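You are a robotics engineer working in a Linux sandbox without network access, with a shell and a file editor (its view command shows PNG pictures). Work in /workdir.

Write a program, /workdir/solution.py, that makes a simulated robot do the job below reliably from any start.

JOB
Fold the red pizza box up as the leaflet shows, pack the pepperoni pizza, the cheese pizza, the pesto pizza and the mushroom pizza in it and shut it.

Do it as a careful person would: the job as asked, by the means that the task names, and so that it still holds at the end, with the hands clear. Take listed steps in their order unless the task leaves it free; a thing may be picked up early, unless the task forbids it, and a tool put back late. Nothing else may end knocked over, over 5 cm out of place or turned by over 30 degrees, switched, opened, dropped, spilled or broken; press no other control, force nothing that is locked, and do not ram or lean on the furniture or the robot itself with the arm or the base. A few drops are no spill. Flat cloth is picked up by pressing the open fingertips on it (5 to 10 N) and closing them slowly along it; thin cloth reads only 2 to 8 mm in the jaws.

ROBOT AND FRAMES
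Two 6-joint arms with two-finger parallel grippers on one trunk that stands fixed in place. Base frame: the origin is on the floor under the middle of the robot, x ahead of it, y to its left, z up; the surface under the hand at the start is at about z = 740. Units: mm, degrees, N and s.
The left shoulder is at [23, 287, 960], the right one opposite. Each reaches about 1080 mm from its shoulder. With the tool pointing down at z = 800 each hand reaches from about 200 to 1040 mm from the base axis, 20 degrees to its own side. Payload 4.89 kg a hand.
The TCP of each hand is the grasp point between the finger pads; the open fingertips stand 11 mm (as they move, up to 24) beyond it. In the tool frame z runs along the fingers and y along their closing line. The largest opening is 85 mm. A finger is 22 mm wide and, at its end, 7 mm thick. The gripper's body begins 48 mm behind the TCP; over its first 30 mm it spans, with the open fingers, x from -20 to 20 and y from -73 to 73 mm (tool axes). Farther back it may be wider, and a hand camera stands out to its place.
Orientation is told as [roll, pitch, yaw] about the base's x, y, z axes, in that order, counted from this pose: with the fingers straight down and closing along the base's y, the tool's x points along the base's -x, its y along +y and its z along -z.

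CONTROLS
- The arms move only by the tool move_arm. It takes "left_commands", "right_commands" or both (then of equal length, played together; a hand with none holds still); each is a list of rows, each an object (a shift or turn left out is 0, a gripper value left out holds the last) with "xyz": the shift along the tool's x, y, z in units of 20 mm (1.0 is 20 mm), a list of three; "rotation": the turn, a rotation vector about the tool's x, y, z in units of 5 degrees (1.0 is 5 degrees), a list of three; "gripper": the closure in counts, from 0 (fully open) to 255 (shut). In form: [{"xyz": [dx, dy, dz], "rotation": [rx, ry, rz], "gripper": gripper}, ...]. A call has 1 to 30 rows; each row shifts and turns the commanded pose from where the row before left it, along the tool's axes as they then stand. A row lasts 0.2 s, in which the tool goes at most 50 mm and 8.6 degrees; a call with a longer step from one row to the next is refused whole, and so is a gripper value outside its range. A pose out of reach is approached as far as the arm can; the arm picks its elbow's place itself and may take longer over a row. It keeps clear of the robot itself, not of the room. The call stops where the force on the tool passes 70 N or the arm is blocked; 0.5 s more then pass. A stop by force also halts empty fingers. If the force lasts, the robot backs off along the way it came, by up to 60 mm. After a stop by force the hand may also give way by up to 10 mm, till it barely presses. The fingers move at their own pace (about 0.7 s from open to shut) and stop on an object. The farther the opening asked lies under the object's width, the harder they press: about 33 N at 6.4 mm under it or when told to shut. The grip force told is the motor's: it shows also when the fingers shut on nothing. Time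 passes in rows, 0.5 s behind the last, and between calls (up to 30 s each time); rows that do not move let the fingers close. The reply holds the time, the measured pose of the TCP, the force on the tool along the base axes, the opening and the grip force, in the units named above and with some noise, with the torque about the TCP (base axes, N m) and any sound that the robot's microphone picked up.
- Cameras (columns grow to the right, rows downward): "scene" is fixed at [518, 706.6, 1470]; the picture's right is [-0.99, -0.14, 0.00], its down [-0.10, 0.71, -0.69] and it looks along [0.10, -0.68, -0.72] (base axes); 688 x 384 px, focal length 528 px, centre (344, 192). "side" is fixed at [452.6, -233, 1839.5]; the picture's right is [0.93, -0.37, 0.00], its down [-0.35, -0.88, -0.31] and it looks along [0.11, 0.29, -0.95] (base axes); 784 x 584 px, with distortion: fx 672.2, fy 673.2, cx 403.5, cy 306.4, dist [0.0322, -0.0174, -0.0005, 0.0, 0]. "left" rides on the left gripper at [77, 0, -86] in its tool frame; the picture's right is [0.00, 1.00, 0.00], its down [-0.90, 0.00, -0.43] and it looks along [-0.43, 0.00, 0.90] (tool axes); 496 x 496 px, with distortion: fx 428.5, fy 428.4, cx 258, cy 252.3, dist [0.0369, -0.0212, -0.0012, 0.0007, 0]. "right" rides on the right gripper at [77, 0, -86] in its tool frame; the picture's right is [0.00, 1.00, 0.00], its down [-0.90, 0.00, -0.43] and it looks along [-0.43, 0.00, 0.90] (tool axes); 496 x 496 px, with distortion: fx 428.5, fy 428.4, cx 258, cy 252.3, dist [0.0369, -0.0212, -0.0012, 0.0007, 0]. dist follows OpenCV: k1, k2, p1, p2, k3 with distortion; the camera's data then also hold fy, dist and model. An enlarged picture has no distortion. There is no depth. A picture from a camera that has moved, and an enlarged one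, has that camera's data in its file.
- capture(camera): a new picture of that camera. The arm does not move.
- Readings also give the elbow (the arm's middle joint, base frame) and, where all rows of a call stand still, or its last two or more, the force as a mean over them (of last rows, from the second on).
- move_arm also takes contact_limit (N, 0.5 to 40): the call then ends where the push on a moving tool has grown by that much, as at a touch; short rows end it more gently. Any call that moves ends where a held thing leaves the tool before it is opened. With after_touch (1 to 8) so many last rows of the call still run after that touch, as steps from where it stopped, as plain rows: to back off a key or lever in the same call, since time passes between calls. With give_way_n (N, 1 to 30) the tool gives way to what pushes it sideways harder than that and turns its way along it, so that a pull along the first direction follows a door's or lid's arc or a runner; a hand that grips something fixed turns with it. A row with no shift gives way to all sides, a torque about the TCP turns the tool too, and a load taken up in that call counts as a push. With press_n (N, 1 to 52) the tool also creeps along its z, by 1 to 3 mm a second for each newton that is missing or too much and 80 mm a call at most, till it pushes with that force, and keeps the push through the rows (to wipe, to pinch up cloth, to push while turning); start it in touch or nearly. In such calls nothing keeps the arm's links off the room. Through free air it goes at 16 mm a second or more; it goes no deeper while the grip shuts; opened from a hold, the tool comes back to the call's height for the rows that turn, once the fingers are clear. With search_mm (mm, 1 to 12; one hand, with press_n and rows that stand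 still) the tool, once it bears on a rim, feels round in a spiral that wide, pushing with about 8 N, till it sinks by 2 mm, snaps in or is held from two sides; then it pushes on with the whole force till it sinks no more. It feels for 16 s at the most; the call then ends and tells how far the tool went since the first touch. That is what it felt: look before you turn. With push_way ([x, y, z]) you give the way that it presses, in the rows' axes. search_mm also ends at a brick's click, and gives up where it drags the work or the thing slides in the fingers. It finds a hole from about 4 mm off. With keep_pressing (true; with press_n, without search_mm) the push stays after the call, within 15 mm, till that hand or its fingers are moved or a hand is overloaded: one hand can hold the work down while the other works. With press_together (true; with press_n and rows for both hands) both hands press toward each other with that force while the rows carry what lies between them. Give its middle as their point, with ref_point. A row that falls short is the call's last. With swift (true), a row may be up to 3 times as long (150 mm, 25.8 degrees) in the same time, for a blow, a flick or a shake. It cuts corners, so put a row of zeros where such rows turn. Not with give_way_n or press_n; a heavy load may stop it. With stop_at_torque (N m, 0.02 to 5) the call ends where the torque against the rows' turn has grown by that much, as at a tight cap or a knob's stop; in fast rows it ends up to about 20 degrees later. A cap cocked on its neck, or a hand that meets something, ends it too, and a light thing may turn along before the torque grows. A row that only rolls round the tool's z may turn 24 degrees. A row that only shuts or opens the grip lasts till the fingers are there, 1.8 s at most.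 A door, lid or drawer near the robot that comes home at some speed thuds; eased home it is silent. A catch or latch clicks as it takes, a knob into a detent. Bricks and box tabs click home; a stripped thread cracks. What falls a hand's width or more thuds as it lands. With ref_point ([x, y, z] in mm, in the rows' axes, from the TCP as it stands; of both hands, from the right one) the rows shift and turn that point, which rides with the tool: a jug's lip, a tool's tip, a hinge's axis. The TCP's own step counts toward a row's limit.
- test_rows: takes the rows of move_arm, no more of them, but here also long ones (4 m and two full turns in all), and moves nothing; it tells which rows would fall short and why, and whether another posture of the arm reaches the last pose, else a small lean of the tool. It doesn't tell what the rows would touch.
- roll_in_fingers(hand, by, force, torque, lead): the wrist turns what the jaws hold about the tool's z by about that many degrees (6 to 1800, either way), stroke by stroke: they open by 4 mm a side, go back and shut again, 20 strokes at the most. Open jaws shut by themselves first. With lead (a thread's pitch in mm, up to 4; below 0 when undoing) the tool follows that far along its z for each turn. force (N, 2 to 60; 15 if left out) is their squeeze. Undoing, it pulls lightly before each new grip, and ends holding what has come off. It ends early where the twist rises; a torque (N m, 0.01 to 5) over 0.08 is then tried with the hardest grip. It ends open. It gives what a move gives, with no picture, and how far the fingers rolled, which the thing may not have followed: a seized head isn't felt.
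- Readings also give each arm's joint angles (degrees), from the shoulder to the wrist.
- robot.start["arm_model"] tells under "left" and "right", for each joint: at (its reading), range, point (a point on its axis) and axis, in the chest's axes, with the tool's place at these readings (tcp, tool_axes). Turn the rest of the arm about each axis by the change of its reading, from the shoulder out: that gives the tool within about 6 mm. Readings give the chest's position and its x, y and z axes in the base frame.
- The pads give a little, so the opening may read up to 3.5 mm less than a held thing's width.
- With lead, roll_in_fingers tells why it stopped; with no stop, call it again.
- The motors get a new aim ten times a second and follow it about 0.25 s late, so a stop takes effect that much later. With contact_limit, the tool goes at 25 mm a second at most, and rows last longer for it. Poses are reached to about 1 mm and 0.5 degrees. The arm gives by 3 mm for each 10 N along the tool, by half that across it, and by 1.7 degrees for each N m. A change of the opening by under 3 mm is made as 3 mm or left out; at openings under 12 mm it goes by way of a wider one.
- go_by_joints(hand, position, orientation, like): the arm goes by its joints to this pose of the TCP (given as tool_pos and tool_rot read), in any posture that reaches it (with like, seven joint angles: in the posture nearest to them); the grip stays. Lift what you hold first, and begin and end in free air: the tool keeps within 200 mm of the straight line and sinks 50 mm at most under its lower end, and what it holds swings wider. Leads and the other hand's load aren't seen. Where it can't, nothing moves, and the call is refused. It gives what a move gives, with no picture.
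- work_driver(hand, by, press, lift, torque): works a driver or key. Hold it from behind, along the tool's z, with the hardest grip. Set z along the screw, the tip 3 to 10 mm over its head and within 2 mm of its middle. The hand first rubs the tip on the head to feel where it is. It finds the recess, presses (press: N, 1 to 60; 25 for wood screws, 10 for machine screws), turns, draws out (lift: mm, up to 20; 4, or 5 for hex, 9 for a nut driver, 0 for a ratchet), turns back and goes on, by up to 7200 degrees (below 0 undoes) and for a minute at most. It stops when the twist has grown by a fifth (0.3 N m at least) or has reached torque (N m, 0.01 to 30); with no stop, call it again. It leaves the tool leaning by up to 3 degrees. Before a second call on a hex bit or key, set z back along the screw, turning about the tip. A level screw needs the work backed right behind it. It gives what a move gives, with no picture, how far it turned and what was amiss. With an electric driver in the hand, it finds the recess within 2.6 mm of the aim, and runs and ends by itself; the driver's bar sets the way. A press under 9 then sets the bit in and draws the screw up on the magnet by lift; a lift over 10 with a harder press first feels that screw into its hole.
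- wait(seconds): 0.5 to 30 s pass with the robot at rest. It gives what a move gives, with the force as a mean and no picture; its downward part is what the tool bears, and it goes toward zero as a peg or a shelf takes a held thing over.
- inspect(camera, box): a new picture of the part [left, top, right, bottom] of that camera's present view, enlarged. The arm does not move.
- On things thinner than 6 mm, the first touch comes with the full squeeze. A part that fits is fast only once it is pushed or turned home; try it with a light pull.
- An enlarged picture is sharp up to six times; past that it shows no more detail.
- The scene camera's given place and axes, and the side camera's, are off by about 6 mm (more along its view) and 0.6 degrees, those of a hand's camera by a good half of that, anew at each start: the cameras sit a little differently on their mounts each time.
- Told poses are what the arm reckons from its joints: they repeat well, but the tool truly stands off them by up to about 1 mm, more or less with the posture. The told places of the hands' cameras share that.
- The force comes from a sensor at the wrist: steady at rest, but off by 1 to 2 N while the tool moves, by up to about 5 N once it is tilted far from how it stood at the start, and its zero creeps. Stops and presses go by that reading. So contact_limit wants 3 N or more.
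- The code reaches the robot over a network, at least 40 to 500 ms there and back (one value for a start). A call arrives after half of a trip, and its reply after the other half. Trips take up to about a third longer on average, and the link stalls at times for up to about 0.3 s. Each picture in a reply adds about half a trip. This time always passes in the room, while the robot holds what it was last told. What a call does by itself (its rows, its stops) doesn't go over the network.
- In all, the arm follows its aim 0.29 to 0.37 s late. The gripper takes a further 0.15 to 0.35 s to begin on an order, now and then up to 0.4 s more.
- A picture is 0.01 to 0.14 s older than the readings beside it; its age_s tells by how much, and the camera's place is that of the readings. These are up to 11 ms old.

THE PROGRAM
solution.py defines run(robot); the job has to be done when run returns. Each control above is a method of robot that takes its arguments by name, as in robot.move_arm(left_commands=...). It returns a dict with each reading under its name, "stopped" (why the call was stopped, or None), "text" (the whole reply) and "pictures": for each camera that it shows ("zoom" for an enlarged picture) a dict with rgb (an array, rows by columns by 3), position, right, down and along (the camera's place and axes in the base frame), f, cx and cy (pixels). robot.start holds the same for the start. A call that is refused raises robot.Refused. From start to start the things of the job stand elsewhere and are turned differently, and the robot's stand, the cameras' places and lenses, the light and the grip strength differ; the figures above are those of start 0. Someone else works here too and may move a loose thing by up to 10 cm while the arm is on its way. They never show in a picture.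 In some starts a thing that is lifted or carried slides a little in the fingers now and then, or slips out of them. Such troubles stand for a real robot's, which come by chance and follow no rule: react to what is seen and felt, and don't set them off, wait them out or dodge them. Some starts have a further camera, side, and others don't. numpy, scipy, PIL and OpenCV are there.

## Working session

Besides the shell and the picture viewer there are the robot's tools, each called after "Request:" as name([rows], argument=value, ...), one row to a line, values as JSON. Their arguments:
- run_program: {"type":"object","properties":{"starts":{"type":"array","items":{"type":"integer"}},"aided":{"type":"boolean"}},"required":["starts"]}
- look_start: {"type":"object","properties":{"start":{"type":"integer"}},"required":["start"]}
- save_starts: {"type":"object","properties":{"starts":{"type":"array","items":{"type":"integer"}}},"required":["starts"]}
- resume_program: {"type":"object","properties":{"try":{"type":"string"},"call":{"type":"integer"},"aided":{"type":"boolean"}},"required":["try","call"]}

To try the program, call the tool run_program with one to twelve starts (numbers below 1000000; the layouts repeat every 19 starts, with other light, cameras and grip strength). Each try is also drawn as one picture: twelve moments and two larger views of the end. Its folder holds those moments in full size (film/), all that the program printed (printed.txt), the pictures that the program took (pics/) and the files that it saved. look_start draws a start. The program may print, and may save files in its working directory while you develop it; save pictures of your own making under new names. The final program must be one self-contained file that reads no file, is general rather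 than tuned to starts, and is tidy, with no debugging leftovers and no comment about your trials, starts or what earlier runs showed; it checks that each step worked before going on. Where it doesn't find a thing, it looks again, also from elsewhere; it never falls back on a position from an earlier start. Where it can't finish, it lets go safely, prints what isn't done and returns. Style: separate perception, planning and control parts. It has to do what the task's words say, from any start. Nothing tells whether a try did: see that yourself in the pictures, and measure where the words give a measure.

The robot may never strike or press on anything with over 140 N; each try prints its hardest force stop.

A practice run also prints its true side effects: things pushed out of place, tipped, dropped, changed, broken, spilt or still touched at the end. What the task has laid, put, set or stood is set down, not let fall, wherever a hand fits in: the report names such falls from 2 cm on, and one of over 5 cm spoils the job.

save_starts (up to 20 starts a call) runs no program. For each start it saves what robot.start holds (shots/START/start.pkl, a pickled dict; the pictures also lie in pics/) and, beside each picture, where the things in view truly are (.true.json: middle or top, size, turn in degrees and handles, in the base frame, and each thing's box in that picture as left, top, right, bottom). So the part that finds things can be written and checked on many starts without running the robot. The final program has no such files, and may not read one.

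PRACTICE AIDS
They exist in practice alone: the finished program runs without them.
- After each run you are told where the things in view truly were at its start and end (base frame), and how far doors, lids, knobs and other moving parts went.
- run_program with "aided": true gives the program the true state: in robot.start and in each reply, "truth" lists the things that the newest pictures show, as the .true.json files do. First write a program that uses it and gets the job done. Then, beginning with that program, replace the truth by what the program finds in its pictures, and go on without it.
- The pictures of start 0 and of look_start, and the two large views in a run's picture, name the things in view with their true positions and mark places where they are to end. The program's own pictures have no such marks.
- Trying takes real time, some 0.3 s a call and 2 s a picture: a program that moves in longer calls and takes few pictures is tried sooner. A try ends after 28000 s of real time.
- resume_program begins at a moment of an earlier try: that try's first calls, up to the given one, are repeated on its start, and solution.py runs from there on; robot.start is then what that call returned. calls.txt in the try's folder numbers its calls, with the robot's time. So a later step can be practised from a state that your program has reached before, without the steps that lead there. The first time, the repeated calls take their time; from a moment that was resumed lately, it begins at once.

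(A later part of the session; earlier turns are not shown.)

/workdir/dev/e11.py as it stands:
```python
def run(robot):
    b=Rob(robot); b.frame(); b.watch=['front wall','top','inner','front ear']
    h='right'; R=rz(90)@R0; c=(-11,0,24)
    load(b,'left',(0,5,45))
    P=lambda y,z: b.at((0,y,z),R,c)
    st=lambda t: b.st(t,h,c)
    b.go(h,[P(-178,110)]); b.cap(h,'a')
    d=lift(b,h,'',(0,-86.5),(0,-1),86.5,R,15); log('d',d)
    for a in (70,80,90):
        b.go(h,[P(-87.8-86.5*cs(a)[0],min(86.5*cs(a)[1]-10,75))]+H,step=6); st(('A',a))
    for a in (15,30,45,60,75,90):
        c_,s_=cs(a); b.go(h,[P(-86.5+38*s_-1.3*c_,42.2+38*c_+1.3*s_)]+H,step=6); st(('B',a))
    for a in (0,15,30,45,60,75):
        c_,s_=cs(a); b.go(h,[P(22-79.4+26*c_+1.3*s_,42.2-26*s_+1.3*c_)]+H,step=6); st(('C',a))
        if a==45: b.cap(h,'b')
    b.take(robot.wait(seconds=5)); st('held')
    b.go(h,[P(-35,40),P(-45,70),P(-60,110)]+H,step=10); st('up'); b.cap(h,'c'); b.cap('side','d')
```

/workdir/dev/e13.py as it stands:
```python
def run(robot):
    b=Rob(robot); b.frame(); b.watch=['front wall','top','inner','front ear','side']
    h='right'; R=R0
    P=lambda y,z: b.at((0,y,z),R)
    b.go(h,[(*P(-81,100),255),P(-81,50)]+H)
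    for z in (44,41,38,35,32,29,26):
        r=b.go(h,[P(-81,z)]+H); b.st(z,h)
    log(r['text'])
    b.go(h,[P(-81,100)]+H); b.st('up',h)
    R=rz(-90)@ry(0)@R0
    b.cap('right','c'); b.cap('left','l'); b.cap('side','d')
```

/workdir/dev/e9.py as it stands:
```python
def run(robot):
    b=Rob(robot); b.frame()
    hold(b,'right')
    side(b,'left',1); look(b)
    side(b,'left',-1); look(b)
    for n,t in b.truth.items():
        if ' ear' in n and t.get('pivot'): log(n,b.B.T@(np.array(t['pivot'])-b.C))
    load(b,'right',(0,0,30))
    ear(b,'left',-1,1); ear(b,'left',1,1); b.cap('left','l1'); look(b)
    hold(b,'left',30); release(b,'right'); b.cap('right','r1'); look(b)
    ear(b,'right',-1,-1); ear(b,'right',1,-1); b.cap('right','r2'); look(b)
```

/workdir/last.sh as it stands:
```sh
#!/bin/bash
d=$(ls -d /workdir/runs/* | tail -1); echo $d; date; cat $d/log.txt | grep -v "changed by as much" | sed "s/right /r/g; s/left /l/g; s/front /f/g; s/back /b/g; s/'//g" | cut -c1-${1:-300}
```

```bash
cd /workdir && ./last.sh 200 | tail -n +6 | head -220
```

```text
   18 slide r [ 104.2 -155.4   58.3] [-1.2  0.1  0.1] 0.0  box [-0.3  0.9] -0.1
 FIT slide err [ 0.7 -0.5] 0.4  sp [0.2 0.2 0.1] [39] 
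   20 slide l [-125.3  148.3   10.6] [-0.9  0.   0.3] 0.0 r [ 103.7 -155.2   10.1] [-0.9 -0.1  0.3] 0.0  box [-0.3  0.9] -0.1
   21 touch l [-125.5  148.8   -0.4] [-0.8  0.2  1.1] 0.0  box [-0.3  0.9] -0.1
   22 touch r [ 103.6 -154.8   -0.1] [-0.4 -0.1  1. ] 0.0  box [-0.3  0.9] -0.1
   23 slide l [-105.7  138.1   -0.4] [-2.1  1.5  4.8] 0.0 r [  90.9 -144.2   -0.2] [ 2.8 -2.5  6.3] 0.0  box [0.  0.5] 0.2
   26 slide l [-112.   137.9   -0.3] [3.2 2.1 6.6] 0.0 r [  89.7 -142.3    0.1] [-1.8 -3.4  6.8] 0.0  box [-3.7 48.6] 104.2
   27 slide l [-123.1  141.5    1.9] [ 0.  -0.2 -0.2] 0.0 r [  95.7 -147.8    1.8] [-0.1  0.3  0. ] 0.0  box [3.4 0.6] -1.0
   28 slide l [-123.2  141.7  147.8] [-0.3 -0.2  0.8] 0.0 r [  95.2 -147.8  147.9] [-0.6  0.6  0.2] 0.0  box [3.4 0.6] -1.0
 FIT learn_seat err [-0.3  0.9] 0.1  sp [0.1 0.1 0. ] [128, 143, 212, 150, 141, 178] [ 1.1  1.3 -4.  -0.3 -0.5  0.2]
 FIT learn_seat err [-1.   0.1] 0.1  sp [0.1 0.1 0. ] [129, 142, 240, 143, 137, 175] [ 0.4  0.9  1.3 -0.1  0.1 -0.4]
STEP 1 folding the sides call 54 t 122.9 [543.4  90.6 740. ] -1.0
   56 touch r [ -1.5 -18.9   9.3] [-0.5  0.3  1.6] 0.0  box [ 1.  -0.1] -0.1
 FIT look err [-1.2 -0.4] 0.1  sp [0.1 0.2 0. ] [177] 
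   62 lift l [137.9 -11.6  90.3] [-0.1  0.6 -0.2] 0.0  box [1.2 0.4] -0.1
   63 lift l [137.9 -11.5   6.3] [-0.6  0.4  0. ] 0.0  box [1.2 0.4] -0.1
   64 touch l [137.9 -11.4  -0.3] [1.7 0.4 1.4] 0.0  box [1.2 0.4] -0.1
   65 lift l [133.3 -10.9  -0.2] [ 9.5 -1.3  1. ] 0.0  box [1.2 0.4] -0.1
   66 lift l [117.8 -11.6  24.6] [21.3 -0.9 11. ] 0.0 {rs: 48} box [-0.6  1.2] 0.6
   67 lift l [123.1 -12.9  37.7] [ 2.2  0.8 -1.6] 0.0 {rs: 21} box [-0.6  1.2] 0.6
   69 fold_sides l [67.6 42.7 21.4] [ 7.2 -0.3 10.4] 0.0 {rbe: -18, rs: 143, rfe: -18} box [-0.8  1.2] 0.6
   71 fold_sides l [121.1  41.7  99.9] [-0.1 -0.5 -0.2] 0.0 {rbe: -12, rs: 86, rfe: -12} box [-0.8  1.2] 0.6
 FIT look err [-0.9 -0.6] -0.0 {rs: (89.7, 86.1)} sp [0.1 0.2 0.  0.2] [170] 
   74 lift l [-140.2  -10.7   89.6] [ 0.  -0.1 -0.1] 0.0  box [1.1 0.6] 0.0
   75 lift l [-140.3  -10.9    5.6] [ 0.6 -0.7 -0.1] 0.0  box [1.1 0.6] 0.0
   76 touch l [-140.1  -10.7    0. ] [-0.8  0.5  0.7] 0.0  box [1.1 0.6] 0.0
   77 lift l [-133.4  -11.    -0.3] [-4.2  1.2  3.8] 0.0  box [1.1 0.6] 0.0
   78 lift l [-118.7  -10.6   23.5] [-21.7  -2.   13.2] 0.0 {ls: 46} box [2.9 0.5] -0.1
   79 lift l [-123.1  -10.1   36.7] [-1.2 -1.7  1. ] 0.0 {ls: 20} box [2.9 0.5] -0.1
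   81 fold_sides l [-68.2  44.5  19.9] [-8.   1.3 13.5] 0.0 {lbe: -22, ls: 144, lfe: -22} box [3.3 0.5] -0.3
   83 fold_sides l [-124.    44.3   99.3] [-0.8  0.5  0.4] 0.0 {lbe: -13, ls: 87, lfe: -13} box [3.3 0.5] -0.3
 FIT look err [-1.1 -0.5] -0.0 {rs: (89.9, 86.1), ls: (90.6, 86.7)} sp [0.3 0.2 0.1 0.5 0.5] [132] 
STEP 2 folding the bears call 85 t 222.3 [543.8  91.2 740. ] -0.7
   90 fold_ears l [53.6 63.1 12.8] [-0.6  0.7  0.6] 0.0 {rbe: 148, rs: 84} box [0.9 0.5] -0.2
   92 fold_ears l [ 54.7 106.7  99.4] [-0.5  0.7  0.6] 0.0 {rbe: 88} box [0.9 0.5] -0.2
   94 fold_ears l [-57.5  62.6  13.3] [-0.5  1.1 -0. ] 0.0 {lbe: 154, ls: 83} box [0.9 0.5] -0.2
   96 fold_ears l [-58.3 105.3  98.9] [-1.   1.   0.2] 0.0 {lbe: 91} box [0.9 0.5] -0.2
 FIT look err [-0.4 -0.6] 0.3 {rs: (87.1, 82.5), ls: (84.3, 82.7)} sp [0.2 0.2 0.1 0.4 0.8] [120] 
STEP 3 folding the fears call 98 t 274.3 [543.6  91.2 740. ] -0.9
 FIT look err [-0.7 -0.4] -0.0 {rs: (86.3, 82.5), ls: (86.3, 82.7)} sp [0.2 0.3 0.  0.3 0.4] [118] 
   105 touch l [-2.2 19.6  9.2] [-0.1 -0.8  1.7] 0.0  box [0.7 0.4] 0.0
 FIT look err [0.6 1.1] -0.0 {rs: (86.7, 82.5), ls: (90.5, 82.7)} sp [ 0.3  0.2  0.1  0.5 15. ] [87] 
   113 fold_ears r [ 54.3 -59.3  13.8] [-0.9 -2.   0.5] 0.0 {rfe: 152} box [-0.6 -1.1] 0.0
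   115 fold_ears r [  53.7 -106.    99.3] [-1.  -1.5  0.2] 0.0 {rfe: 90} box [-0.6 -1.1] 0.0
   117 fold_ears r [-53.5 -59.7  13.5] [-0.4 -2.4 -0.2] 0.0 {lfe: 151} box [-0.6 -1.1] 0.0
   119 fold_ears r [ -52.8 -105.9   99.8] [-1.1 -1.1  0.4] 0.0 {lfe: 89} box [-1.  -1.1] 0.0
 FIT look err [0.8 1.1] -0.1 {rs: (87.5, 82.6), ls: (90.5, 83.6)} sp [ 0.3  0.2  0.1  0.5 15. ] [64] 
STEP 4 rolling the fwall call 121 t 353.9 [542.8  91.2 740. ] -0.7
   125 lift r [   0.3 -190.    89.3] [ 0.1 -1.2 -0.1] 0.0  box [-0.8 -1.1] 0.1
   126 lift r [   0.6 -189.9    5.3] [-0.3 -1.6 -0.2] 0.0  box [-0.8 -1.1] 0.1
   127 touch r [   0.9 -189.6    0. ] [-1.5  0.   1.6] 0.0  box [-0.8 -1.1] 0.1
   128 lift r [   0.6 -184.3    0.1] [-2.  -9.2  5.1] 0.0  box [-0.8 -1.1] 0.1
   130 lift r [  -0.3 -143.2   58.2] [ 0.4  0.  -1.1] 0.0 {fw: 47, wt: 8, iw: 7} box [-0.8 -1.1] 0.1
   131 lift r [   0.5 -152.3   74.8] [-0.2  1.3 -0.7] 0.0 {fw: 21, wt: 0, iw: 0} box [-0.8 -1.1] 0.1
   132 lift r [   0.9 -191.6   86.2] [-0.2 -0.2 -0.5] 0.0  box [-0.8 -1.1] 0.1
   133 lift r [   0.8 -190.1    5.6] [0.  0.4 0.4] 0.0  box [-0.8 -1.1] 0.1
   134 touch r [   1.1 -190.     0.2] [ 0.2 -0.2 -0.4] 0.0  box [-0.8 -1.1] 0.1
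   135 lift r [   0.6 -182.6    0.1] [-0.5 -3.   3.4] 0.0  box [-0.8 -1.3] 0.1
   137 lift r [  -0.3 -141.1   56.4] [-0.7 -0.7 -1.2] 0.0 {fw: 50, wt: 5, iw: 4} box [-0.8 -1.3] 0.1
   138 lift r [   0.5 -150.5   74.6] [ 0.3  1.2 -0.4] 0.0 {fw: 24, wt: 1, iw: 1} box [-0.8 -1.3] 0.1
   139 lift r [   0.6 -189.7   86. ] [-0.1 -0.1  0.2] 0.0  box [-0.8 -1.3] 0.1
   140 lift r [   0.2 -188.2    5.4] [ 0.1  0.  -0.2] 0.0  box [-0.8 -1.3] 0.1
   141 touch r [   0.8 -188.3    0.2] [-1.1 -0.4  0.4] 0.0  box [-0.8 -1.3] 0.1
   142 lift r [   0.4 -180.7    0. ] [-0.3 -3.4  4.3] 0.0  box [-0.8 -1.3] 0.1
   144 lift r [  -2.  -138.9   55. ] [-0.7 -1.3 -0.6] 0.0 {fw: 52, wt: 5, iw: 4} box [-0.8 -1.3] 0.1
   145 lift r [  -0.8 -149.2   74.5] [-0.   0.3 -0.3] 0.0 {fw: 25, wt: 1, iw: 1} box [-0.8 -1.3] 0.1
   146 lift r [  -0.6 -189.1   85.6] [-0.5 -0.2 -0.1] 0.0  box [-0.8 -1.3] 0.1
   148 roll_front_wall r [ -0.3 -57.8  17.5] [0.5 3.7 2. ] 0.0 {ls: 87, rs: 87, fw: 88, wt: 67, iw: 92} box [-0.8 -1.1] 0.1
   150 roll_front_wall r [ -1.  -69.3 109.4] [-0.2 -0.1 -0.1] 0.0 {fw: 51, wt: 37, iw: 53, rfe: 88} box [-0.8 -1.3] 0.1
 FIT look err [0.8 1.1] -0.2 {fw: (49.8, 51.3), rs: (91.4, 86.4), ls: (90.5, 86.9)} sp [ 0.3  0.6  0.1  1.1  0.4 15. ] [162] 
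 FIT look err [0.7 0.5] -0.2 {fw: (50.7, 51.3), rs: (91.0, 86.4), ls: (90.5, 86.9)} sp [ 0.2  0.4  0.1  0.8  0.4 15. ] [163, 136] 
STEP 5 locking the fwall call 154 t 450.5 [542.8  91.  740. ] -0.7
   159 lock_front_wall r [ -0.6 -89.8  34.7] [0.  0.8 0.3] 70.3  box [-0.7 -0.5] 0.2
   160 lock_front_wall r [ -0.5 -53.   39.5] [-0.6 -2.  -0.1] 70.8 {fw: 87, rfe: 89} box [-0.7 -0.5] 0.2
   161 lock_front_wall r [ -0.4 -70.4  40.1] [-1.2 -0.4  0.4] 37.2 {fw: 89} box [-0.7 -0.3] 0.2
   162 lock_front_wall r [ -1.2 -76.1   9.7] [-0.5 -1.3  4.2] 24.4 {wt: 62, iw: 93, rfe: 91, lfe: 91} box [-0.7 -0.3] 0.2
   163 lock_front_wall r [ -0.6 -75.6   7.2] [-0.3 -3.3  4. ] 24.9  box [-0.7 -0.3] 0.2
   164 lock_front_wall r [ -0.7 -79.5   6.4] [ 0.  -4.4  0.1] 16.8 {iw: 106} box [-0.7 -0.3] 0.2
   165 lock_front_wall r [ -0.7 -82.6   6.5] [ 1.4 -6.7 -2.4] 10.9 {iw: 114} box [-0.7 -0.3] 0.2
   166 lock_front_wall r [ -0.2 -83.3   6.5] [ 0.4 -2.9 -4.4] 9.2 {iw: 117} box [-0.9 -0.3] -0.0
   167 lock_front_wall r [ -0.3 -83.3   6.6] [-0.1 -2.2 -8.3] 9.2  box [-0.9 -0.3] -0.0
   168 lock_front_wall r [ -0.3 -83.3   6.6] [-2.2 -4.4 -3.1] 9.2  box [-0.9 -0.3] -0.0
   169 lock_front_wall r [ -0.9 -83.1   7.3] [-0.3  0.6  0.9] 30.5 {wt: 57, iw: 105, rfe: 89} box [-0.9 -0.3] -0.0
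   170 lock_front_wall r [ -0.3 -82.   97.5] [-0.6 -0.6  0.2] 30.0 {fw: 52, wt: 38, iw: 69, lfe: 88} box [-1.1 -0.3] -0.0
   171 press_wall_top r [ -0.  -81.3  49.7] [ 0.1 -0.9  0.5] 0.0 {wt: 40, iw: 76} box [-1.1 -0.3] -0.0
   172 press_wall_top r [ -0.5 -80.5  42.8] [-3.1  0.1 37.1] 0.0 {ls: 90, rs: 90, wt: 42, iw: 84} box [-1.1 -0.3] -0.0
   173 press_wall_top r [ -0.3 -81.1  68.9] [-0.6 -0.1  0.3] 0.0 {ls: 87, rs: 86, wt: 38, iw: 69} box [-1.1 -0.3] -0.0
   174 press_wall_top r [-45.5 -81.   50. ] [-0.1 -0.3  0.6] 0.0 {wt: 40, iw: 76} box [-1.1 -0.3] -0.0
   175 press_wall_top r [-45.7 -80.6  43. ] [-2.6  0.6 38.4] 0.0 {ls: 90, rs: 90, fw: 50, wt: 41, iw: 84, lfe: 90} box [-1.1 -0.3] -0.0
   176 press_wall_top r [-45.4 -81.   69.3] [-0.9 -0.6 -0.1] 0.0 {ls: 87, rs: 86, wt: 38, iw: 69} box [-1.1 -0.3] -0.0
   177 press_wall_top r [ 44.9 -80.8  49.5] [0.3 0.2 1.1] 0.0 {wt: 40, iw: 77} box [-1.1 -0.3] -0.0
   178 press_wall_top r [ 44.6 -79.9  43.1] [-2.   1.4 35.8] 0.0 {ls: 90, rs: 90, iw: 84, rfe: 92} box [-1.1 -0.3] -0.0
   179 press_wall_top r [ 45.1 -80.6  69. ] [-0.2 -0.7  0.1] 0.0 {ls: 87, rs: 86, wt: 38, iw: 69} box [-1.1 -0.3] -0.0
   180 lock_front_wall r [ -0.3 -89.4  35. ] [0.4 1.3 0.2] 70.8  box [-1.1 -0.3] -0.0
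   181 lock_front_wall r [ -0.4 -52.6  39.7] [-0.7 -2.3  0.9] 71.1 {fw: 88} box [-1.1 -0.3] -0.0
   182 lock_front_wall r [  0.  -70.6  39.4] [-0.7 -1.2 -0.2] 37.5  box [-1.1 -0.1] -0.2
   # stopped in row 9 (rhand): the held thing lthe tool; the commanded pose is now the measured one
   183 lock_front_wall r [ -0.2 -75.6   9.7] [ 0.1 -2.8  4.2] 25.2 {fw: 89, wt: 53, iw: 101} box [-1.1 -0.1] -0.2
   184 lock_front_wall r [  0.8 -75.6   8.1] [-1.6 -3.7  3.2] 25.2  box [-1.1 -0.1] -0.2
   185 lock_front_wall r [  1.1 -79.7   8.8] [-1.9 -6.4  1.7] 17.1 {iw: 112, rfe: 90} box [-1.1  0.1] -0.2
   186 lock_front_wall r [  0.8 -82.8   8.7] [-1.5 -7.9 -0.8] 10.4 {wt: 57, iw: 120} box [-1.1  0.3] -0.0
   187 lock_front_wall r [  1.  -83.5   8.8] [-0.6 -3.3 -3.8] 9.2 {wt: 59} box [-1.1  0.3] -0.0
   188 lock_front_wall r [  1.  -83.5   8.8] [-0.4 -3.  -7.1] 9.2  box [-1.1  0.3] -0.0
   189 lock_front_wall r [  1.  -83.4   8.8] [-1.9 -4.3 -1.3] 9.2  box [-1.1  0.3] -0.0
   190 lock_front_wall r [  0.6 -83.5   9.5] [-0.2  0.9  0.8] 30.5 {wt: 56, iw: 106} box [-1.1  0.3] -0.0
   191 lock_front_wall r [  1.2 -83.   99.6] [-0.4 -0.4  0.6] 30.0 {fw: 52, wt: 38, iw: 71, lfe: 88} box [-1.3  0.3] 0.2
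   192 press_wall_top r [  1.3 -81.9  50.9] [-0.1 -0.4  0.6] 0.0 {iw: 76} box [-1.3  0.3] 0.2
   193 press_wall_top r [  1.4 -81.2  43.1] [-2.   0.2 33.7] 0.0 {ls: 90, rs: 90, wt: 41, iw: 85} box [-1.3  0.1] -0.0
   194 press_wall_top r [  1.  -81.4  70.2] [-0.8  0.2  0. ] 0.0 {ls: 87, rs: 86, wt: 38, iw: 71} box [-1.3  0.1] -0.0
   195 press_wall_top r [-44.3 -80.9  50.6] [ 0.3 -0.3  0.6] 0.0 {iw: 76} box [-1.3 -0.1] -0.0
   196 press_wall_top r [-44.8 -80.4  43.2] [-4.6  0.2 35.2] 0.0 {ls: 90, rs: 90, fw: 49, wt: 41, iw: 85, lfe: 91} box [-1.3 -0.3] 0.2
   197 press_wall_top r [-43.5 -80.5  70.2] [-0.7 -0.2 -0. ] 0.0 {ls: 87, rs: 86, wt: 38, iw: 71} box [-1.3 -0.3] 0.2
   198 press_wall_top r [ 46.6 -80.9  51.1] [ 0.  -0.3  0.8] 0.0 {iw: 77} box [-1.3 -0.3] 0.2
   199 press_wall_top r [ 46.2 -80.5  43.1] [ 1.   2.3 32.5] 0.0 {ls: 90, rs: 90, wt: 41, iw: 85, rfe: 91} box [-1.3 -0.3] 0.2
   200 press_wall_top r [ 46.  -80.8  70. ] [-0.6 -0.6  0.1] 0.0 {ls: 87, rs: 86, wt: 38, iw: 71} box [-1.3 -0.3] 0.2
   201 lock_front_wall r [  0.9 -89.2  36.1] [0.2 0.7 0.2] 70.3  box [-1.3 -0.3] 0.2
   202 lock_front_wall r [  1.2 -52.9  40.9] [-0.  -2.5 -0.5] 70.8 {fw: 88} box [-1.3 -0.3] 0.2
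   203 lock_front_wall r [  0.6 -69.8  41.2] [ 0.8 -1.  -0.7] 37.5 {fw: 89} box [-1.3 -0.3] 0.2
   # stopped in row 9 (rhand): the held thing lthe tool; the commanded pose is now the measured one
   204 lock_front_wall r [  0.7 -75.5  12.1] [ 0.3 -4.2  5.4] 24.9 {wt: 52, iw: 102} box [-1.3 -0.3] 0.2
   205 lock_front_wall r [  1.4 -75.4   8.3] [-1.3 -5.   4.7] 25.2  box [-1.3 -0.1] -0.0
   206 lock_front_wall r [  1.1 -79.1   8.2] [-0.1 -8.   1. ] 17.9 {wt: 54, iw: 111, rfe: 90} box [-1.3  0.3] 0.2
   207 lock_front_wall r [  1.4 -82.7   8.3] [ 1.3 -6.7 -0.6] 10.4 {wt: 57, iw: 120} box [-1.3  0.3] 0.2
   208 lock_front_wall r [  0.9 -83.4   8.6] [ 3.7 -3.6 -6. ] 9.2 {wt: 59} box [-1.3  0.3] 0.2
   209 lock_front_wall r [  0.8 -83.3   8.6] [ 1.9 -1.9 -8.2] 9.2  box [-1.3  0.3] 0.2
   210 lock_front_wall r [  0.8 -83.3   8.5] [ 0.3 -3.  -1.4] 9.2  box [-1.3  0.3] 0.2
   211 lock_front_wall r [  0.4 -83.4   9.2] [0.1 1.5 1. ] 30.5 {wt: 56, iw: 106} box [-1.3  0.3] 0.2
   212 lock_front_wall r [  1.3 -83.   99.4] [-0.2 -0.4  0.2] 30.0 {fw: 52, wt: 38, iw: 72, rfe: 88, lfe: 88} box [-1.3  0.3] 0.2
   213 press_wall_top r [  1.1 -81.1  51.2] [ 0.1 -0.   1. ] 0.0 {iw: 76} box [-1.3  0.3] 0.2
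   214 press_wall_top r [  0.9 -80.8  43. ] [-2.2  0.7 34. ] 0.0 {ls: 90, rs: 90, fw: 50, wt: 41, iw: 85} box [-1.3  0.1] -0.0
   215 press_wall_top r [  1.1 -81.1  70.4] [-0.5 -0.1 -0.1] 0.0 {ls: 87, rs: 86, wt: 38, iw: 72} box [-1.3  0.1] -0.0
   216 press_wall_top r [-44.3 -80.6  50.9] [ 0.6 -0.5  0.6] 0.0 {iw: 76} box [-1.3  0.1] -0.0
   217 press_wall_top r [-44.5 -80.6  43.1] [-2.7  1.4 35.5] 0.0 {ls: 90, rs: 90, wt: 41, iw: 85, rfe: 90, lfe: 90} box [-1.3  0.1] -0.0
   218 press_wall_top r [-43.4 -80.5  70.3] [-0.8 -0.3  0.3] 0.0 {ls: 87, rs: 86, wt: 38, iw: 72} box [-1.3  0.1] -0.0
   219 press_wall_top r [ 46.3 -80.6  51.2] [ 0.4 -0.   1. ] 0.0 {iw: 77} box [-1.3  0.1] -0.0
   220 press_wall_top r [ 46.1 -79.7  43.3] [ 0.8  1.7 33.3] 0.0 {ls: 90, rs: 90, wt: 41, iw: 85} box [-1.3 -0.1] -0.0
   221 press_wall_top r [ 46.  -80.4  70.4] [-0.3  0.1 -0.3] 0.0 {ls: 87, rs: 86, wt: 38, iw: 72} box [-1.3 -0.1] -0.0
```

```bash
cd /workdir && ls dev; grep -n "def " dev/m1.py dev/e9.py dev/e11.py dev/e13.py; grep -ln "click" runs/*/log.txt runs/*/printed.txt 2>/dev/null
```

```text
collect.py
data.py
e1.py
e10.py
e11.py
e12.py
e13.py
e14.py
e15.py
e16.py
e17.py
e18.py
e19.py
e2.py
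e20.py
e21.py
e22.py
e23.py
e24.py
e3.py
e4.py
e5.py
e6.py
e7.py
e8.py
e9.py
lib0.py
m1.py
m2.py
outl.py
showgrip.py
topviews.py
wrap.py
dev/m1.py:3:def look(b):
dev/m1.py:5:def holdR(h): return rx(-35*E[h])@rz(-90*E[h])@R0
dev/m1.py:7:def give(b,h):
dev/m1.py:10:def load(b,h,F):
dev/m1.py:17:def hold(b,h,F=45,y=28):
dev/m1.py:22:def release(b,h,y=30):
dev/m1.py:26:def lift(b,h,name,hinge,u,L,R,N,grow=0,fmin=1.8):
dev/m1.py:32:    def meas():
dev/m1.py:44:        def at(a,sq):
dev/m1.py:49:def side(b,h,s):
dev/m1.py:58:    def at2(a):
dev/m1.py:65:def ear(b,h,s,e,A=153):
dev/m1.py:67:    def P(a,z=14):
dev/m1.py:75:def tipz(w): return 24-57*(0.9945-np.sqrt(1-((w/2-6)/57)**2))
dev/m1.py:76:def gr(w): return int(np.clip(round((85-w)*3),0,255))
dev/m1.py:77:def pinch(b,h='right',x=0):
dev/m1.py:78:    def Q(y,z,w,t):
dev/e9.py:1:def run(robot):
dev/e11.py:1:def run(robot):
dev/e13.py:1:def run(robot):
runs/029_start3/log.txt
runs/049_start0/printed.txt
```

```bash
cd /workdir && sed -n 75,100p dev/m1.py; cat dev/e9.py dev/e11.py dev/e13.py; for r in 026 027 028 029; do echo == $r; tail -45 runs/${r}_start3/log.txt | cut -c1-210; done
```

```text
def tipz(w): return 24-57*(0.9945-np.sqrt(1-((w/2-6)/57)**2))
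def gr(w): return int(np.clip(round((85-w)*3),0,255))
def pinch(b,h='right',x=0):
    def Q(y,z,w,t):
        R=rx(t)@R0
        return (*b.at((x,y,z),R,(0,-w/2,tipz(w))),gr(w))
    st=lambda t,w: b.st(t,h,(0,-w/2,tipz(w)))
    b.go(h,[Q(-125,90,70,25),Q(-125,28,70,25)]+H); st('out',70)
    b.go(h,[Q(-105,30,70,25),Q(-88,33,70,25)]+H,step=6); st('in',70)
    b.go(h,[Q(-88,34,w,25) for w in (62,54,46,40,37)]+H); st('over',37)
    W=[]
    for g,r in ((10,27),(20,27),(30,28),(40,30),(50,32),(60,34),(65,36)):
        c,s=cs(g); t=max(0,25*(1-g/60)); y=-79.4+r*c+1.3*s; z=42.2-r*s+1.3*c; w=(y+88)/cs(t)[0]
        W.append(Q(-88,z-w*cs(t)[1],w,t))
    b.go(h,W+H); st(g,w)
    b.go(h,[Q(-88,7,w,0)]+H); st('low',w)
    for w,wc,z in ((19,17,8),(15,11,9.5),(11,0,11),(9.7,0,12),(9.7,0,9)):
        p=Q(-87.5,z,w,0)
        b.go(h,[(p[0],p[1],gr(wc))]+H+H); st(wc,w)
    p=b.cmd[h][0]
    b.go(h,[(None,None,gr(30))]+H+H); st('open',30)
    b.go(h,[(p+[0,0,90],None)]+H); st('up',30)
def run(robot):
    b=Rob(robot); b.frame()
    hold(b,'right')
    side(b,'left',1); look(b)
    side(b,'left',-1); look(b)
    for n,t in b.truth.items():
        if ' ear' in n and t.get('pivot'): log(n,b.B.T@(np.array(t['pivot'])-b.C))
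    load(b,'right',(0,0,30))
    ear(b,'left',-1,1); ear(b,'left',1,1); b.cap('left','l1'); look(b)
    hold(b,'left',30); release(b,'right'); b.cap('right','r1'); look(b)
    ear(b,'right',-1,-1); ear(b,'right',1,-1); b.cap('right','r2'); look(b)
def run(robot):
    b=Rob(robot); b.frame(); b.watch=['front wall','top','inner','front ear']
    h='right'; R=rz(90)@R0; c=(-11,0,24)
    load(b,'left',(0,5,45))
    P=lambda y,z: b.at((0,y,z),R,c)
    st=lambda t: b.st(t,h,c)
    b.go(h,[P(-178,110)]); b.cap(h,'a')
    d=lift(b,h,'',(0,-86.5),(0,-1),86.5,R,15); log('d',d)
    for a in (70,80,90):
        b.go(h,[P(-87.8-86.5*cs(a)[0],min(86.5*cs(a)[1]-10,75))]+H,step=6); st(('A',a))
    for a in (15,30,45,60,75,90):
        c_,s_=cs(a); b.go(h,[P(-86.5+38*s_-1.3*c_,42.2+38*c_+1.3*s_)]+H,step=6); st(('B',a))
    for a in (0,15,30,45,60,75):
        c_,s_=cs(a); b.go(h,[P(22-79.4+26*c_+1.3*s_,42.2-26*s_+1.3*c_)]+H,step=6); st(('C',a))
        if a==45: b.cap(h,'b')
    b.take(robot.wait(seconds=5)); st('held')
    b.go(h,[P(-35,40),P(-45,70),P(-60,110)]+H,step=10); st('up'); b.cap(h,'c'); b.cap('side','d')
def run(robot):
    b=Rob(robot); b.frame(); b.watch=['front wall','top','inner','front ear','side']
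    h='right'; R=R0
    P=lambda y,z: b.at((0,y,z),R)
    b.go(h,[(*P(-81,100),255),P(-81,50)]+H)
    for z in (44,41,38,35,32,29,26):
        r=b.go(h,[P(-81,z)]+H); b.st(z,h)
    log(r['text'])
    b.go(h,[P(-81,100)]+H); b.st('up',h)
    R=rz(-90)@ry(0)@R0
    b.cap('right','c'); b.cap('left','l'); b.cap('side','d')
== 026
   start [ -0.9 -68.8  17.1] [ 0.6  4.6 -0. ] {'inner wall': 65.0, 'wall top': 93.6, 'front wall': 88.4, 'left front ear': 89.4, 'right front ear': 89.4, 'left side': 89.4, 'right side': 89.4} [0. 0.] -0.2 0 0.
   -73 [ -0.9 -69.3  17. ] [-1.6 13.6  3.4] {'inner wall': 65.2, 'wall top': 93.5, 'front wall': 88.4, 'left front ear': 89.4, 'right front ear': 89.4, 'left side': 89.4, 'right side': 89.4} [0. 0.] -0.2 0 0.0
   -75 [ -0.8 -70.   16.9] [-1.5 17.9  2.8] {'inner wall': 65.7, 'wall top': 93.2, 'front wall': 88.4, 'left front ear': 89.4, 'right front ear': 89.4, 'left side': 89.4, 'right side': 89.4} [ 0.3 -0.9] -0.2 0 
   -77 [ -0.7 -71.   16.8] [-0.9 19.5  2.2] {'inner wall': 66.4, 'wall top': 92.8, 'front wall': 88.4, 'left front ear': 89.4, 'right front ear': 89.4, 'left side': 89.4, 'right side': 89.4} [ 0.3 -0.9] -0.2 0 
   -79 [ -0.6 -72.2  16.8] [-0.7 22.4  1.8] {'inner wall': 67.5, 'wall top': 92.0, 'front wall': 88.4, 'left front ear': 89.4, 'right front ear': 89.4, 'left side': 89.4, 'right side': 89.4} [ 0.5 -1.9] -0.2 0 
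   -81 [ -0.4 -74.9  17.8] [-0.6 20.2  2.3] {'inner wall': 79.2, 'wall top': 84.5, 'front wall': 88.2, 'left front ear': 89.4, 'right front ear': 89.4, 'left side': 89.4, 'right side': 89.3} [ 0.8 -2.9] -0.2 0 
   -83 [ -0.5 -75.7  17.7] [-0.7 22.6  3.2] {'inner wall': 82.5, 'wall top': 82.4, 'front wall': 88.2, 'left front ear': 89.4, 'right front ear': 89.4, 'left side': 89.3, 'right side': 89.3} [ 0.8 -2.9] -0.2 0 
   -85 [ -0.3 -77.9  18.2] [-0.5 22.9  3.1] {'inner wall': 90.3, 'wall top': 77.6, 'front wall': 88.4, 'left front ear': 89.4, 'right front ear': 89.4, 'left side': 89.3, 'right side': 89.3} [ 0.1 -4.1] -0.2 0 
   up [  0.2 -60.8 110.5] [ 0.2 -0.4 -0. ] {'inner wall': 47.8, 'wall top': 54.7, 'front wall': 52.5, 'left front ear': 88.4, 'right front ear': 87.4, 'left side': 88.6, 'right side': 86.0} [ 0.1 -4.1] -0.2 0 0
== 027
   out [   0.  -125.1   28.7] [ 0.5  0.1 -0.3] {'inner wall': 36.0, 'left side': 88.5, 'right side': 86.0, 'wall top': 54.3, 'front wall': 52.5, 'right front ear': 87.5} [0. 0.] -0.2 0 70.5
   in [ -0.3 -88.5  33.2] [-0.5 -2.7 -0.8] {'inner wall': 36.0, 'left side': 88.5, 'right side': 85.9, 'wall top': 54.2, 'front wall': 87.1, 'right front ear': 89.2} [0. 0.] -0.2 0 70.8
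   over [ -0.1 -88.1  34.3] [ 0.6 -1.7 -1.5] {'inner wall': 36.0, 'left side': 88.2, 'right side': 85.7, 'wall top': 53.9, 'front wall': 87.8, 'right front ear': 89.3} [0. 0.] -0.2 0 37.7
   10 [  0.2 -88.3  26.4] [ 1.1 -2.   1.8] {'inner wall': 39.7, 'left side': 88.2, 'right side': 85.8, 'wall top': 64.1, 'front wall': 88.6, 'right front ear': 91.5} [0. 0.] -0.2 0 38.0
   20 [ -0.  -88.4  24.4] [ 0.5 -1.6  1.1] {'inner wall': 43.2, 'left side': 88.2, 'right side': 86.1, 'wall top': 70.6, 'front wall': 87.5, 'right front ear': 91.3} [0. 0.] -0.2 0 36.0
   30 [  0.1 -88.3  24.2] [-0.3 -2.1  2. ] {'inner wall': 47.5, 'left side': 88.2, 'right side': 86.4, 'wall top': 72.2, 'front wall': 88.4, 'right front ear': 92.4} [0. 0.] -0.2 0 33.6
   40 [ -0.  -88.4  23.3] [ 0.6 -1.6  3. ] {'inner wall': 51.0, 'left side': 88.2, 'right side': 87.3, 'wall top': 76.9, 'front wall': 88.8, 'right front ear': 92.2} [0. 0.] -0.2 0 30.7
   50 [ -0.  -88.5  22.3] [-0.6 -2.4  3.8] {'inner wall': 54.3, 'left side': 88.3, 'right side': 88.1, 'wall top': 82.9, 'front wall': 88.2, 'right front ear': 90.8} [0. 0.] -0.2 0 27.5
  # ['stopped in row 3 (right hand): the held thing left the tool; the commanded pose is now the measured one']
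   60 [ -0.5 -88.   21.1] [ 0.1 -1.7  3.8] {'inner wall': 57.5, 'left side': 88.8, 'right side': 88.7, 'wall top': 88.0, 'front wall': 89.0, 'right front ear': 91.3} [0. 0.] -0.2 0 24.4
   19 [ -0.3 -88.   20.8] [-1.5 -1.2  3.2] {'inner wall': 61.7, 'left side': 89.1, 'right side': 89.1, 'wall top': 91.1, 'front wall': 89.0, 'right front ear': 90.9} [0. 0.] -0.2 0 20.3
   15 [ -0.4 -87.6  20.8] [-1.7 -0.3  1.3] {'inner wall': 66.9, 'left side': 89.2, 'right side': 89.2, 'wall top': 92.3, 'front wall': 88.5, 'right front ear': 89.8} [0. 0.] -0.2 0 17.7
   11 [ -0.1 -86.2  20.9] [-2.1  4.   0.4] {'inner wall': 71.4, 'left side': 89.2, 'right side': 89.1, 'wall top': 89.4, 'front wall': 88.3, 'right front ear': 89.4} [0. 0.] -0.2 0 16.8
   2 [ -0.1 -86.7  21.7] [-3.2  2.8  1.3] {'inner wall': 88.0, 'left side': 88.6, 'right side': 88.2, 'wall top': 79.0, 'front wall': 88.5, 'right front ear': 89.4} [0. 0.] -0.2 0 14.5
   open [  0.1 -97.   22.9] [0.7 0.5 1.7] {'inner wall': 73.9, 'left side': 88.6, 'right side': 88.0, 'wall top': 73.0, 'front wall': 86.6, 'right front ear': 89.2} [0. 0.] -0.2 0 30.7
   up [ -0.2 -98.2 111. ] [-0.1 -0.2  0.1] {'inner wall': 47.4, 'left side': 88.6, 'right side': 86.0, 'wall top': 54.4, 'front wall': 52.5, 'right front ear': 88.2} [0. 0.] -0.2 0 30.4
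== 028
   out [  -0.7 -125.    28.3] [ 0.5  0.1 -0.4] {'inner wall': 36.0, 'left side': 88.5, 'right side': 86.0, 'wall top': 54.3, 'front wall': 52.5, 'right front ear': 87.5} [0. 0.] -0.2 0 70.5
   in [ -0.  -88.3  33.4] [ 1.3 -2.8 -0.2] {'inner wall': 36.0, 'left side': 88.5, 'right side': 85.9, 'wall top': 54.2, 'front wall': 87.3, 'right front ear': 89.2} [0. 0.] -0.2 0 70.8
   over [  0.  -88.3  34.1] [ 0.9 -1.9  0.1] {'inner wall': 36.0, 'left side': 88.2, 'right side': 85.7, 'wall top': 53.9, 'front wall': 87.7, 'right front ear': 89.2} [0. 0.] -0.2 0 37.7
   65 [  0.1 -88.   12.3] [-0.1 -2.6  4.4] {'inner wall': 58.3, 'left side': 89.4, 'right side': 89.5, 'wall top': 92.6, 'front wall': 90.0, 'right front ear': 92.2} [0. 0.] -0.2 0 25.5
   low [  0.1 -87.9   8.5] [ 0.6 -2.2  4.8] {'inner wall': 60.0, 'left side': 89.6, 'right side': 89.7, 'wall top': 94.1, 'front wall': 89.7, 'right front ear': 91.6} [0. 0.] -0.2 0 25.5
   17 [ -0.2 -87.5   8.3] [ 0.  -1.9  1.3] {'inner wall': 75.0, 'left side': 88.8, 'right side': 88.7, 'wall top': 86.5, 'front wall': 88.9, 'right front ear': 90.0} [0. 0.] -0.2 0 20.9
   11 [ -0.3 -88.    9.5] [-1.9 -3.2  0.8] {'inner wall': 95.7, 'left side': 88.6, 'right side': 88.0, 'wall top': 74.1, 'front wall': 89.2, 'right front ear': 89.6} [0. 0.] -0.2 0 15.7
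   0 [ -0.1 -89.2   9.8] [-0.5 -5.  -2.5] {'inner wall': 108.5, 'left side': 88.6, 'right side': 88.1, 'wall top': 71.7, 'front wall': 90.1, 'right front ear': 89.6} [0. 0.] -0.2 0 9.3
   0 [ -0.1 -88.6   9.8] [ 0.4 -2.1 -7. ] {'inner wall': 108.5, 'left side': 88.5, 'right side': 88.1, 'wall top': 71.7, 'front wall': 89.9, 'right front ear': 89.6} [0. 0.] -0.2 0 9.3
   0 [ -0.1 -88.6   9.8] [-1.7 -3.8 -2.2] {'inner wall': 108.5, 'left side': 88.5, 'right side': 88.1, 'wall top': 71.7, 'front wall': 89.9, 'right front ear': 89.6} [0. 0.] -0.2 0 9.3
   open [  0.  -98.4  10.3] [-0.2 -0.8 -0.4] {'inner wall': 104.2, 'left side': 88.5, 'right side': 88.1, 'wall top': 74.5, 'front wall': 89.5, 'right front ear': 89.5} [0. 0.] -0.2 0 30.4
   up [  0.1 -97.3  99.6] [ 0.  -0.2  0.2] {'inner wall': 103.7, 'left side': 88.5, 'right side': 88.2, 'wall top': 75.0, 'front wall': 89.5, 'right front ear': 89.5} [0. 0.] -0.2 0 30.4
== 029
   44 [ -0.5 -80.9  45.3] [ 0.1 -0.4  0.8] {'wall top': 76.3, 'left side': 88.5, 'right side': 88.3, 'inner wall': 102.4, 'front wall': 89.5} [0. 0.] -0.2 0 0.0
  # ['heard: click, click']
   41 [ -0.4 -80.7  44.5] [-0.8  0.7  6.2] {'wall top': 81.2, 'left side': 88.5, 'right side': 88.5, 'inner wall': 97.7, 'front wall': 89.3} [0. 0.] -0.2 0 0.0
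   38 [ -0.4 -80.8  44.4] [-1.7 -0.  12.1] {'wall top': 81.2, 'left side': 88.5, 'right side': 88.5, 'inner wall': 97.7, 'front wall': 89.4} [0. 0.] -0.2 0 0.0
   35 [ -0.4 -80.5  44.2] [-3.  -1.  17.9] {'wall top': 81.9, 'left side': 88.5, 'right side': 88.5, 'inner wall': 97.0, 'front wall': 89.6} [0. 0.] -0.2 0 0.0
   32 [ -0.4 -79.6  43.8] [-4.  -1.1 22. ] {'wall top': 84.5, 'left side': 88.7, 'right side': 88.7, 'inner wall': 94.4, 'front wall': 90.6} [0. 0.] -0.2 0 0.0
   29 [ -0.4 -79.4  43.3] [-5.5 -3.3 27.7] {'wall top': 89.2, 'left side': 89.0, 'right side': 89.0, 'inner wall': 89.7, 'front wall': 90.7} [0. 0.] -0.2 0 0.0
   26 [ -0.  -79.8  43.1] [-4.3 -2.8 32. ] {'wall top': 90.6, 'left side': 89.2, 'right side': 89.2, 'inner wall': 88.4, 'front wall': 90.7} [0. 0.] -0.2 0 0.0
t: 280.0
left_tool_pos: [715.1, 110.9, 767.6]
left_tool_rot: [1.2, -35.3, -105.0]
left_force: [2.2, 1.2, 43.2]
left_mean force: [2.54, 1.72, 43.2]
left_still pressing with: 45
left_torque: [0.0, 0.03, -0.01]
left_grip_width: 0.0
left_grasp_force: 31.0
left_joint angles: [3.2, 47.6, 0.0, 86.1, 126.8, 55.3, -103.5]
left_elbow: [373.0, 396.1, 1247.0]
right_tool_pos: [687.5, 1.8, 807.1]
right_tool_rot: [0.1, -0.2, -14.8]
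right_force: [-4.8, -1.6, 31.9]
right_mean force: [-4.84, -1.57, 31.97]
right_torque: [0.0, 0.17, 0.01]
right_grip_width: 0.0
right_grasp_force: 31.0
right_joint angles: [23.7, 46.8, 0.0, 74.5, 121.5, 90.0, 38.5]
right_elbow: [340.9, -289.1, 1250.9]
right joints allow a turn about the tool's z of: [130.0, -210.0]
chest position: [-1.6, -0.1, 960.0]
chest axes: [[1.0, 0.0, 0.0018], [0.0, 1.0, 0.0001], [-0.0018, -0.0001, 1.0]]
   up [ -0.5 -81.6 100.4] [-0.3 -0.7  0.3] {'wall top': 90.9, 'left side': 89.3, 'right side': 89.3, 'inner wall': 88.1, 'front wall': 89.3} [0. 0.] -0.2 0 0.0
```

```bash
cd /workdir && grep -l "'C', 75" runs/*/log.txt; f=$(grep -l "'C', 75" runs/*/log.txt | tail -1); cat $f | sed "s/right /r/g; s/left /l/g; s/front /f/g; s/'//g" | cut -c1-200; grep STEP runs/049_start0/log.txt
```

```text
runs/025_start3/log.txt
   load [-1.  28.4  1.7] [-0.5  0.1 47.4] {rfear: 88.9, lfear: 89.6} [0. 0.] -0.2 0 0.0
   load [-1.  28.3  1.7] [-1.4  5.2 45.4] {rfear: 88.9, lfear: 89.6} [0. 0.] -0.2 0 0.0
   kept [-1.  28.2  1.7] [-1.4  5.4 45. ] {rfear: 88.9, lfear: 89.6} [0. 0.] -0.2 0 0.0
   free [  -0.4 -178.7   10.1] [ 0.2 -0.3 -0.2] {rfear: 88.9, lfear: 89.6} [0. 0.] -0.2 0 0.0
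  # ["stopped in row 1 (rhand): the force on the tool changed by as much as was asked; the commanded pose now lies on the rows line, as far along as the tool got"]
   touch [  -0.1 -178.5    0. ] [ 0.1 -0.9  1.2] {rfear: 88.9, lfear: 89.6} [0. 0.] -0.2 0 0.0
   push [  -0.1 -173.4    0. ] [ -2.1 -15.6   5.4] {rfear: 88.8, lfear: 89.6} [0. 0.] -0.2 0 0.0
   arc [  -0.2 -131.5   66.6] [ 0.1 -4.2  1.8] {rfear: 88.8, fwall: 33.2, wall top: 34.0, lfear: 89.6, inner wall: 13.2} [0. 0.] -0.2 0 0.0
d 0.4166555322788099
   (A, 70) [   0.2 -118.4   72.1] [-0.1 -3.2  1.4] {rfear: 88.8, fwall: 42.4, wall top: 37.5, lfear: 89.6, inner wall: 11.9} [0. 0.] -0.2 0 0.0
   (A, 80) [  -0.1 -103.3   75.4] [ 0.6 -2.7  1.6] {rfear: 88.8, fwall: 55.8, wall top: 36.6, lfear: 89.6, inner wall: 10.4} [0. 0.] -0.2 0 0.0
   (A, 90) [ -0.2 -87.8  75.6] [ 0.3 -2.1  2.4] {rfear: 88.8, fwall: 69.5, wall top: 35.2, lfear: 89.6, inner wall: 9.5} [0. 0.] -0.2 0 0.0
   (B, 15) [ -0.4 -78.1  79. ] [-0.2 -2.   0.2] {rfear: 88.8, fwall: 80.7, wall top: 28.5, lfear: 89.6, inner wall: 6.3} [0. 0.] -0.2 0 0.0
   (B, 30) [ -0.6 -69.   76. ] [ 0.5 -1.5  1.3] {rfear: 89.4, fwall: 88.4, wall top: 28.4, lfear: 89.6, inner wall: 6.2} [0. 0.] -0.2 0 0.0
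   (B, 45) [ -0.2 -61.2  70.7] [-1.4 -2.2  2.4] {rfear: 93.7, fwall: 91.0, wall top: 35.4, lfear: 94.7, inner wall: 8.9} [0. 0.] -0.2 0 0.0
   (B, 60) [ -0.2 -54.4  62.7] [-0.8 -2.   3.5] {rfear: 96.4, fwall: 91.2, wall top: 48.7, lfear: 99.3, inner wall: 11.3} [0. 0.] -0.2 0 0.0
   (B, 75) [ -0.1 -50.2  54.4] [-0.2 -2.1  3.3] {rfear: 99.6, fwall: 91.3, wall top: 62.9, lfear: 100.6, inner wall: 11.3} [0. 0.] -0.2 0 0.0
   (B, 90) [ -0.2 -48.8  46.4] [-1.  -2.9  7.2] {rfear: 100.4, fwall: 91.3, wall top: 67.2, lfear: 100.3, inner wall: 21.4} [0. 0.] -0.2 0 0.0
   (C, 0) [  0.2 -31.9  45.6] [ 0.3 -3.5  6.4] {rfear: 100.9, fwall: 91.3, wall top: 68.6, lfear: 101.0, inner wall: 21.3} [0. 0.] -0.2 0 0.0
   (C, 15) [  0.  -32.4  40.9] [ 0. -3. 10.] {rfear: 99.7, fwall: 91.1, wall top: 63.9, lfear: 99.8, inner wall: 37.7} [0. 0.] -0.2 0 0.0
   (C, 30) [ -0.3 -33.7  31.9] [0.9 0.1 5. ] {rfear: 95.3, fwall: 90.8, wall top: 71.3, lfear: 95.3, inner wall: 48.0} [0. 0.] -0.2 0 0.0
   (C, 45) [ -0.1 -36.7  26.6] [-0.2  0.9  3.9] {rfear: 93.0, fwall: 89.8, wall top: 83.1, lfear: 93.0, inner wall: 47.9} [0. 0.] -0.2 0 0.0
   (C, 60) [ -0.4 -40.9  22.1] [-0.1  3.3  3.3] {rfear: 89.7, fwall: 87.6, wall top: 92.5, lfear: 89.7, inner wall: 49.8} [ 0.3 -0.9] -0.2 0 0.0
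   (C, 75) [ -0.6 -47.1  17.3] [ 1.   5.4 -0. ] {rfear: 89.9, fwall: 88.4, wall top: 93.3, lfear: 89.9, inner wall: 64.8} [ 0.3 -0.9] -0.2 0 0.0
   held [ -0.6 -47.6  17.2] [ 0.6  4.6 -0. ] {rfear: 89.4, fwall: 88.4, wall top: 93.6, lfear: 89.4, inner wall: 65.0} [ 0.3 -0.9] -0.2 0 0.0
   up [ -0.4 -60.1 109.4] [-0.1 -0.1  0. ] {rfear: 87.5, fwall: 52.5, wall top: 54.3, lfear: 88.8, inner wall: 36.0} [ 0.3 -0.9] -0.2 0 0.0
STEP 0 laying the box ready call 0 t 0.0 [496.4  99.7 740. ] -105.3
STEP 1 folding the sides call 54 t 122.9 [543.4  90.6 740. ] -1.0
STEP 2 folding the back ears call 85 t 222.3 [543.8  91.2 740. ] -0.7
STEP 3 folding the front ears call 98 t 274.3 [543.6  91.2 740. ] -0.9
STEP 4 rolling the front wall call 121 t 353.9 [542.8  91.2 740. ] -0.7
STEP 5 locking the front wall call 154 t 450.5 [542.8  91.  740. ] -0.7
```

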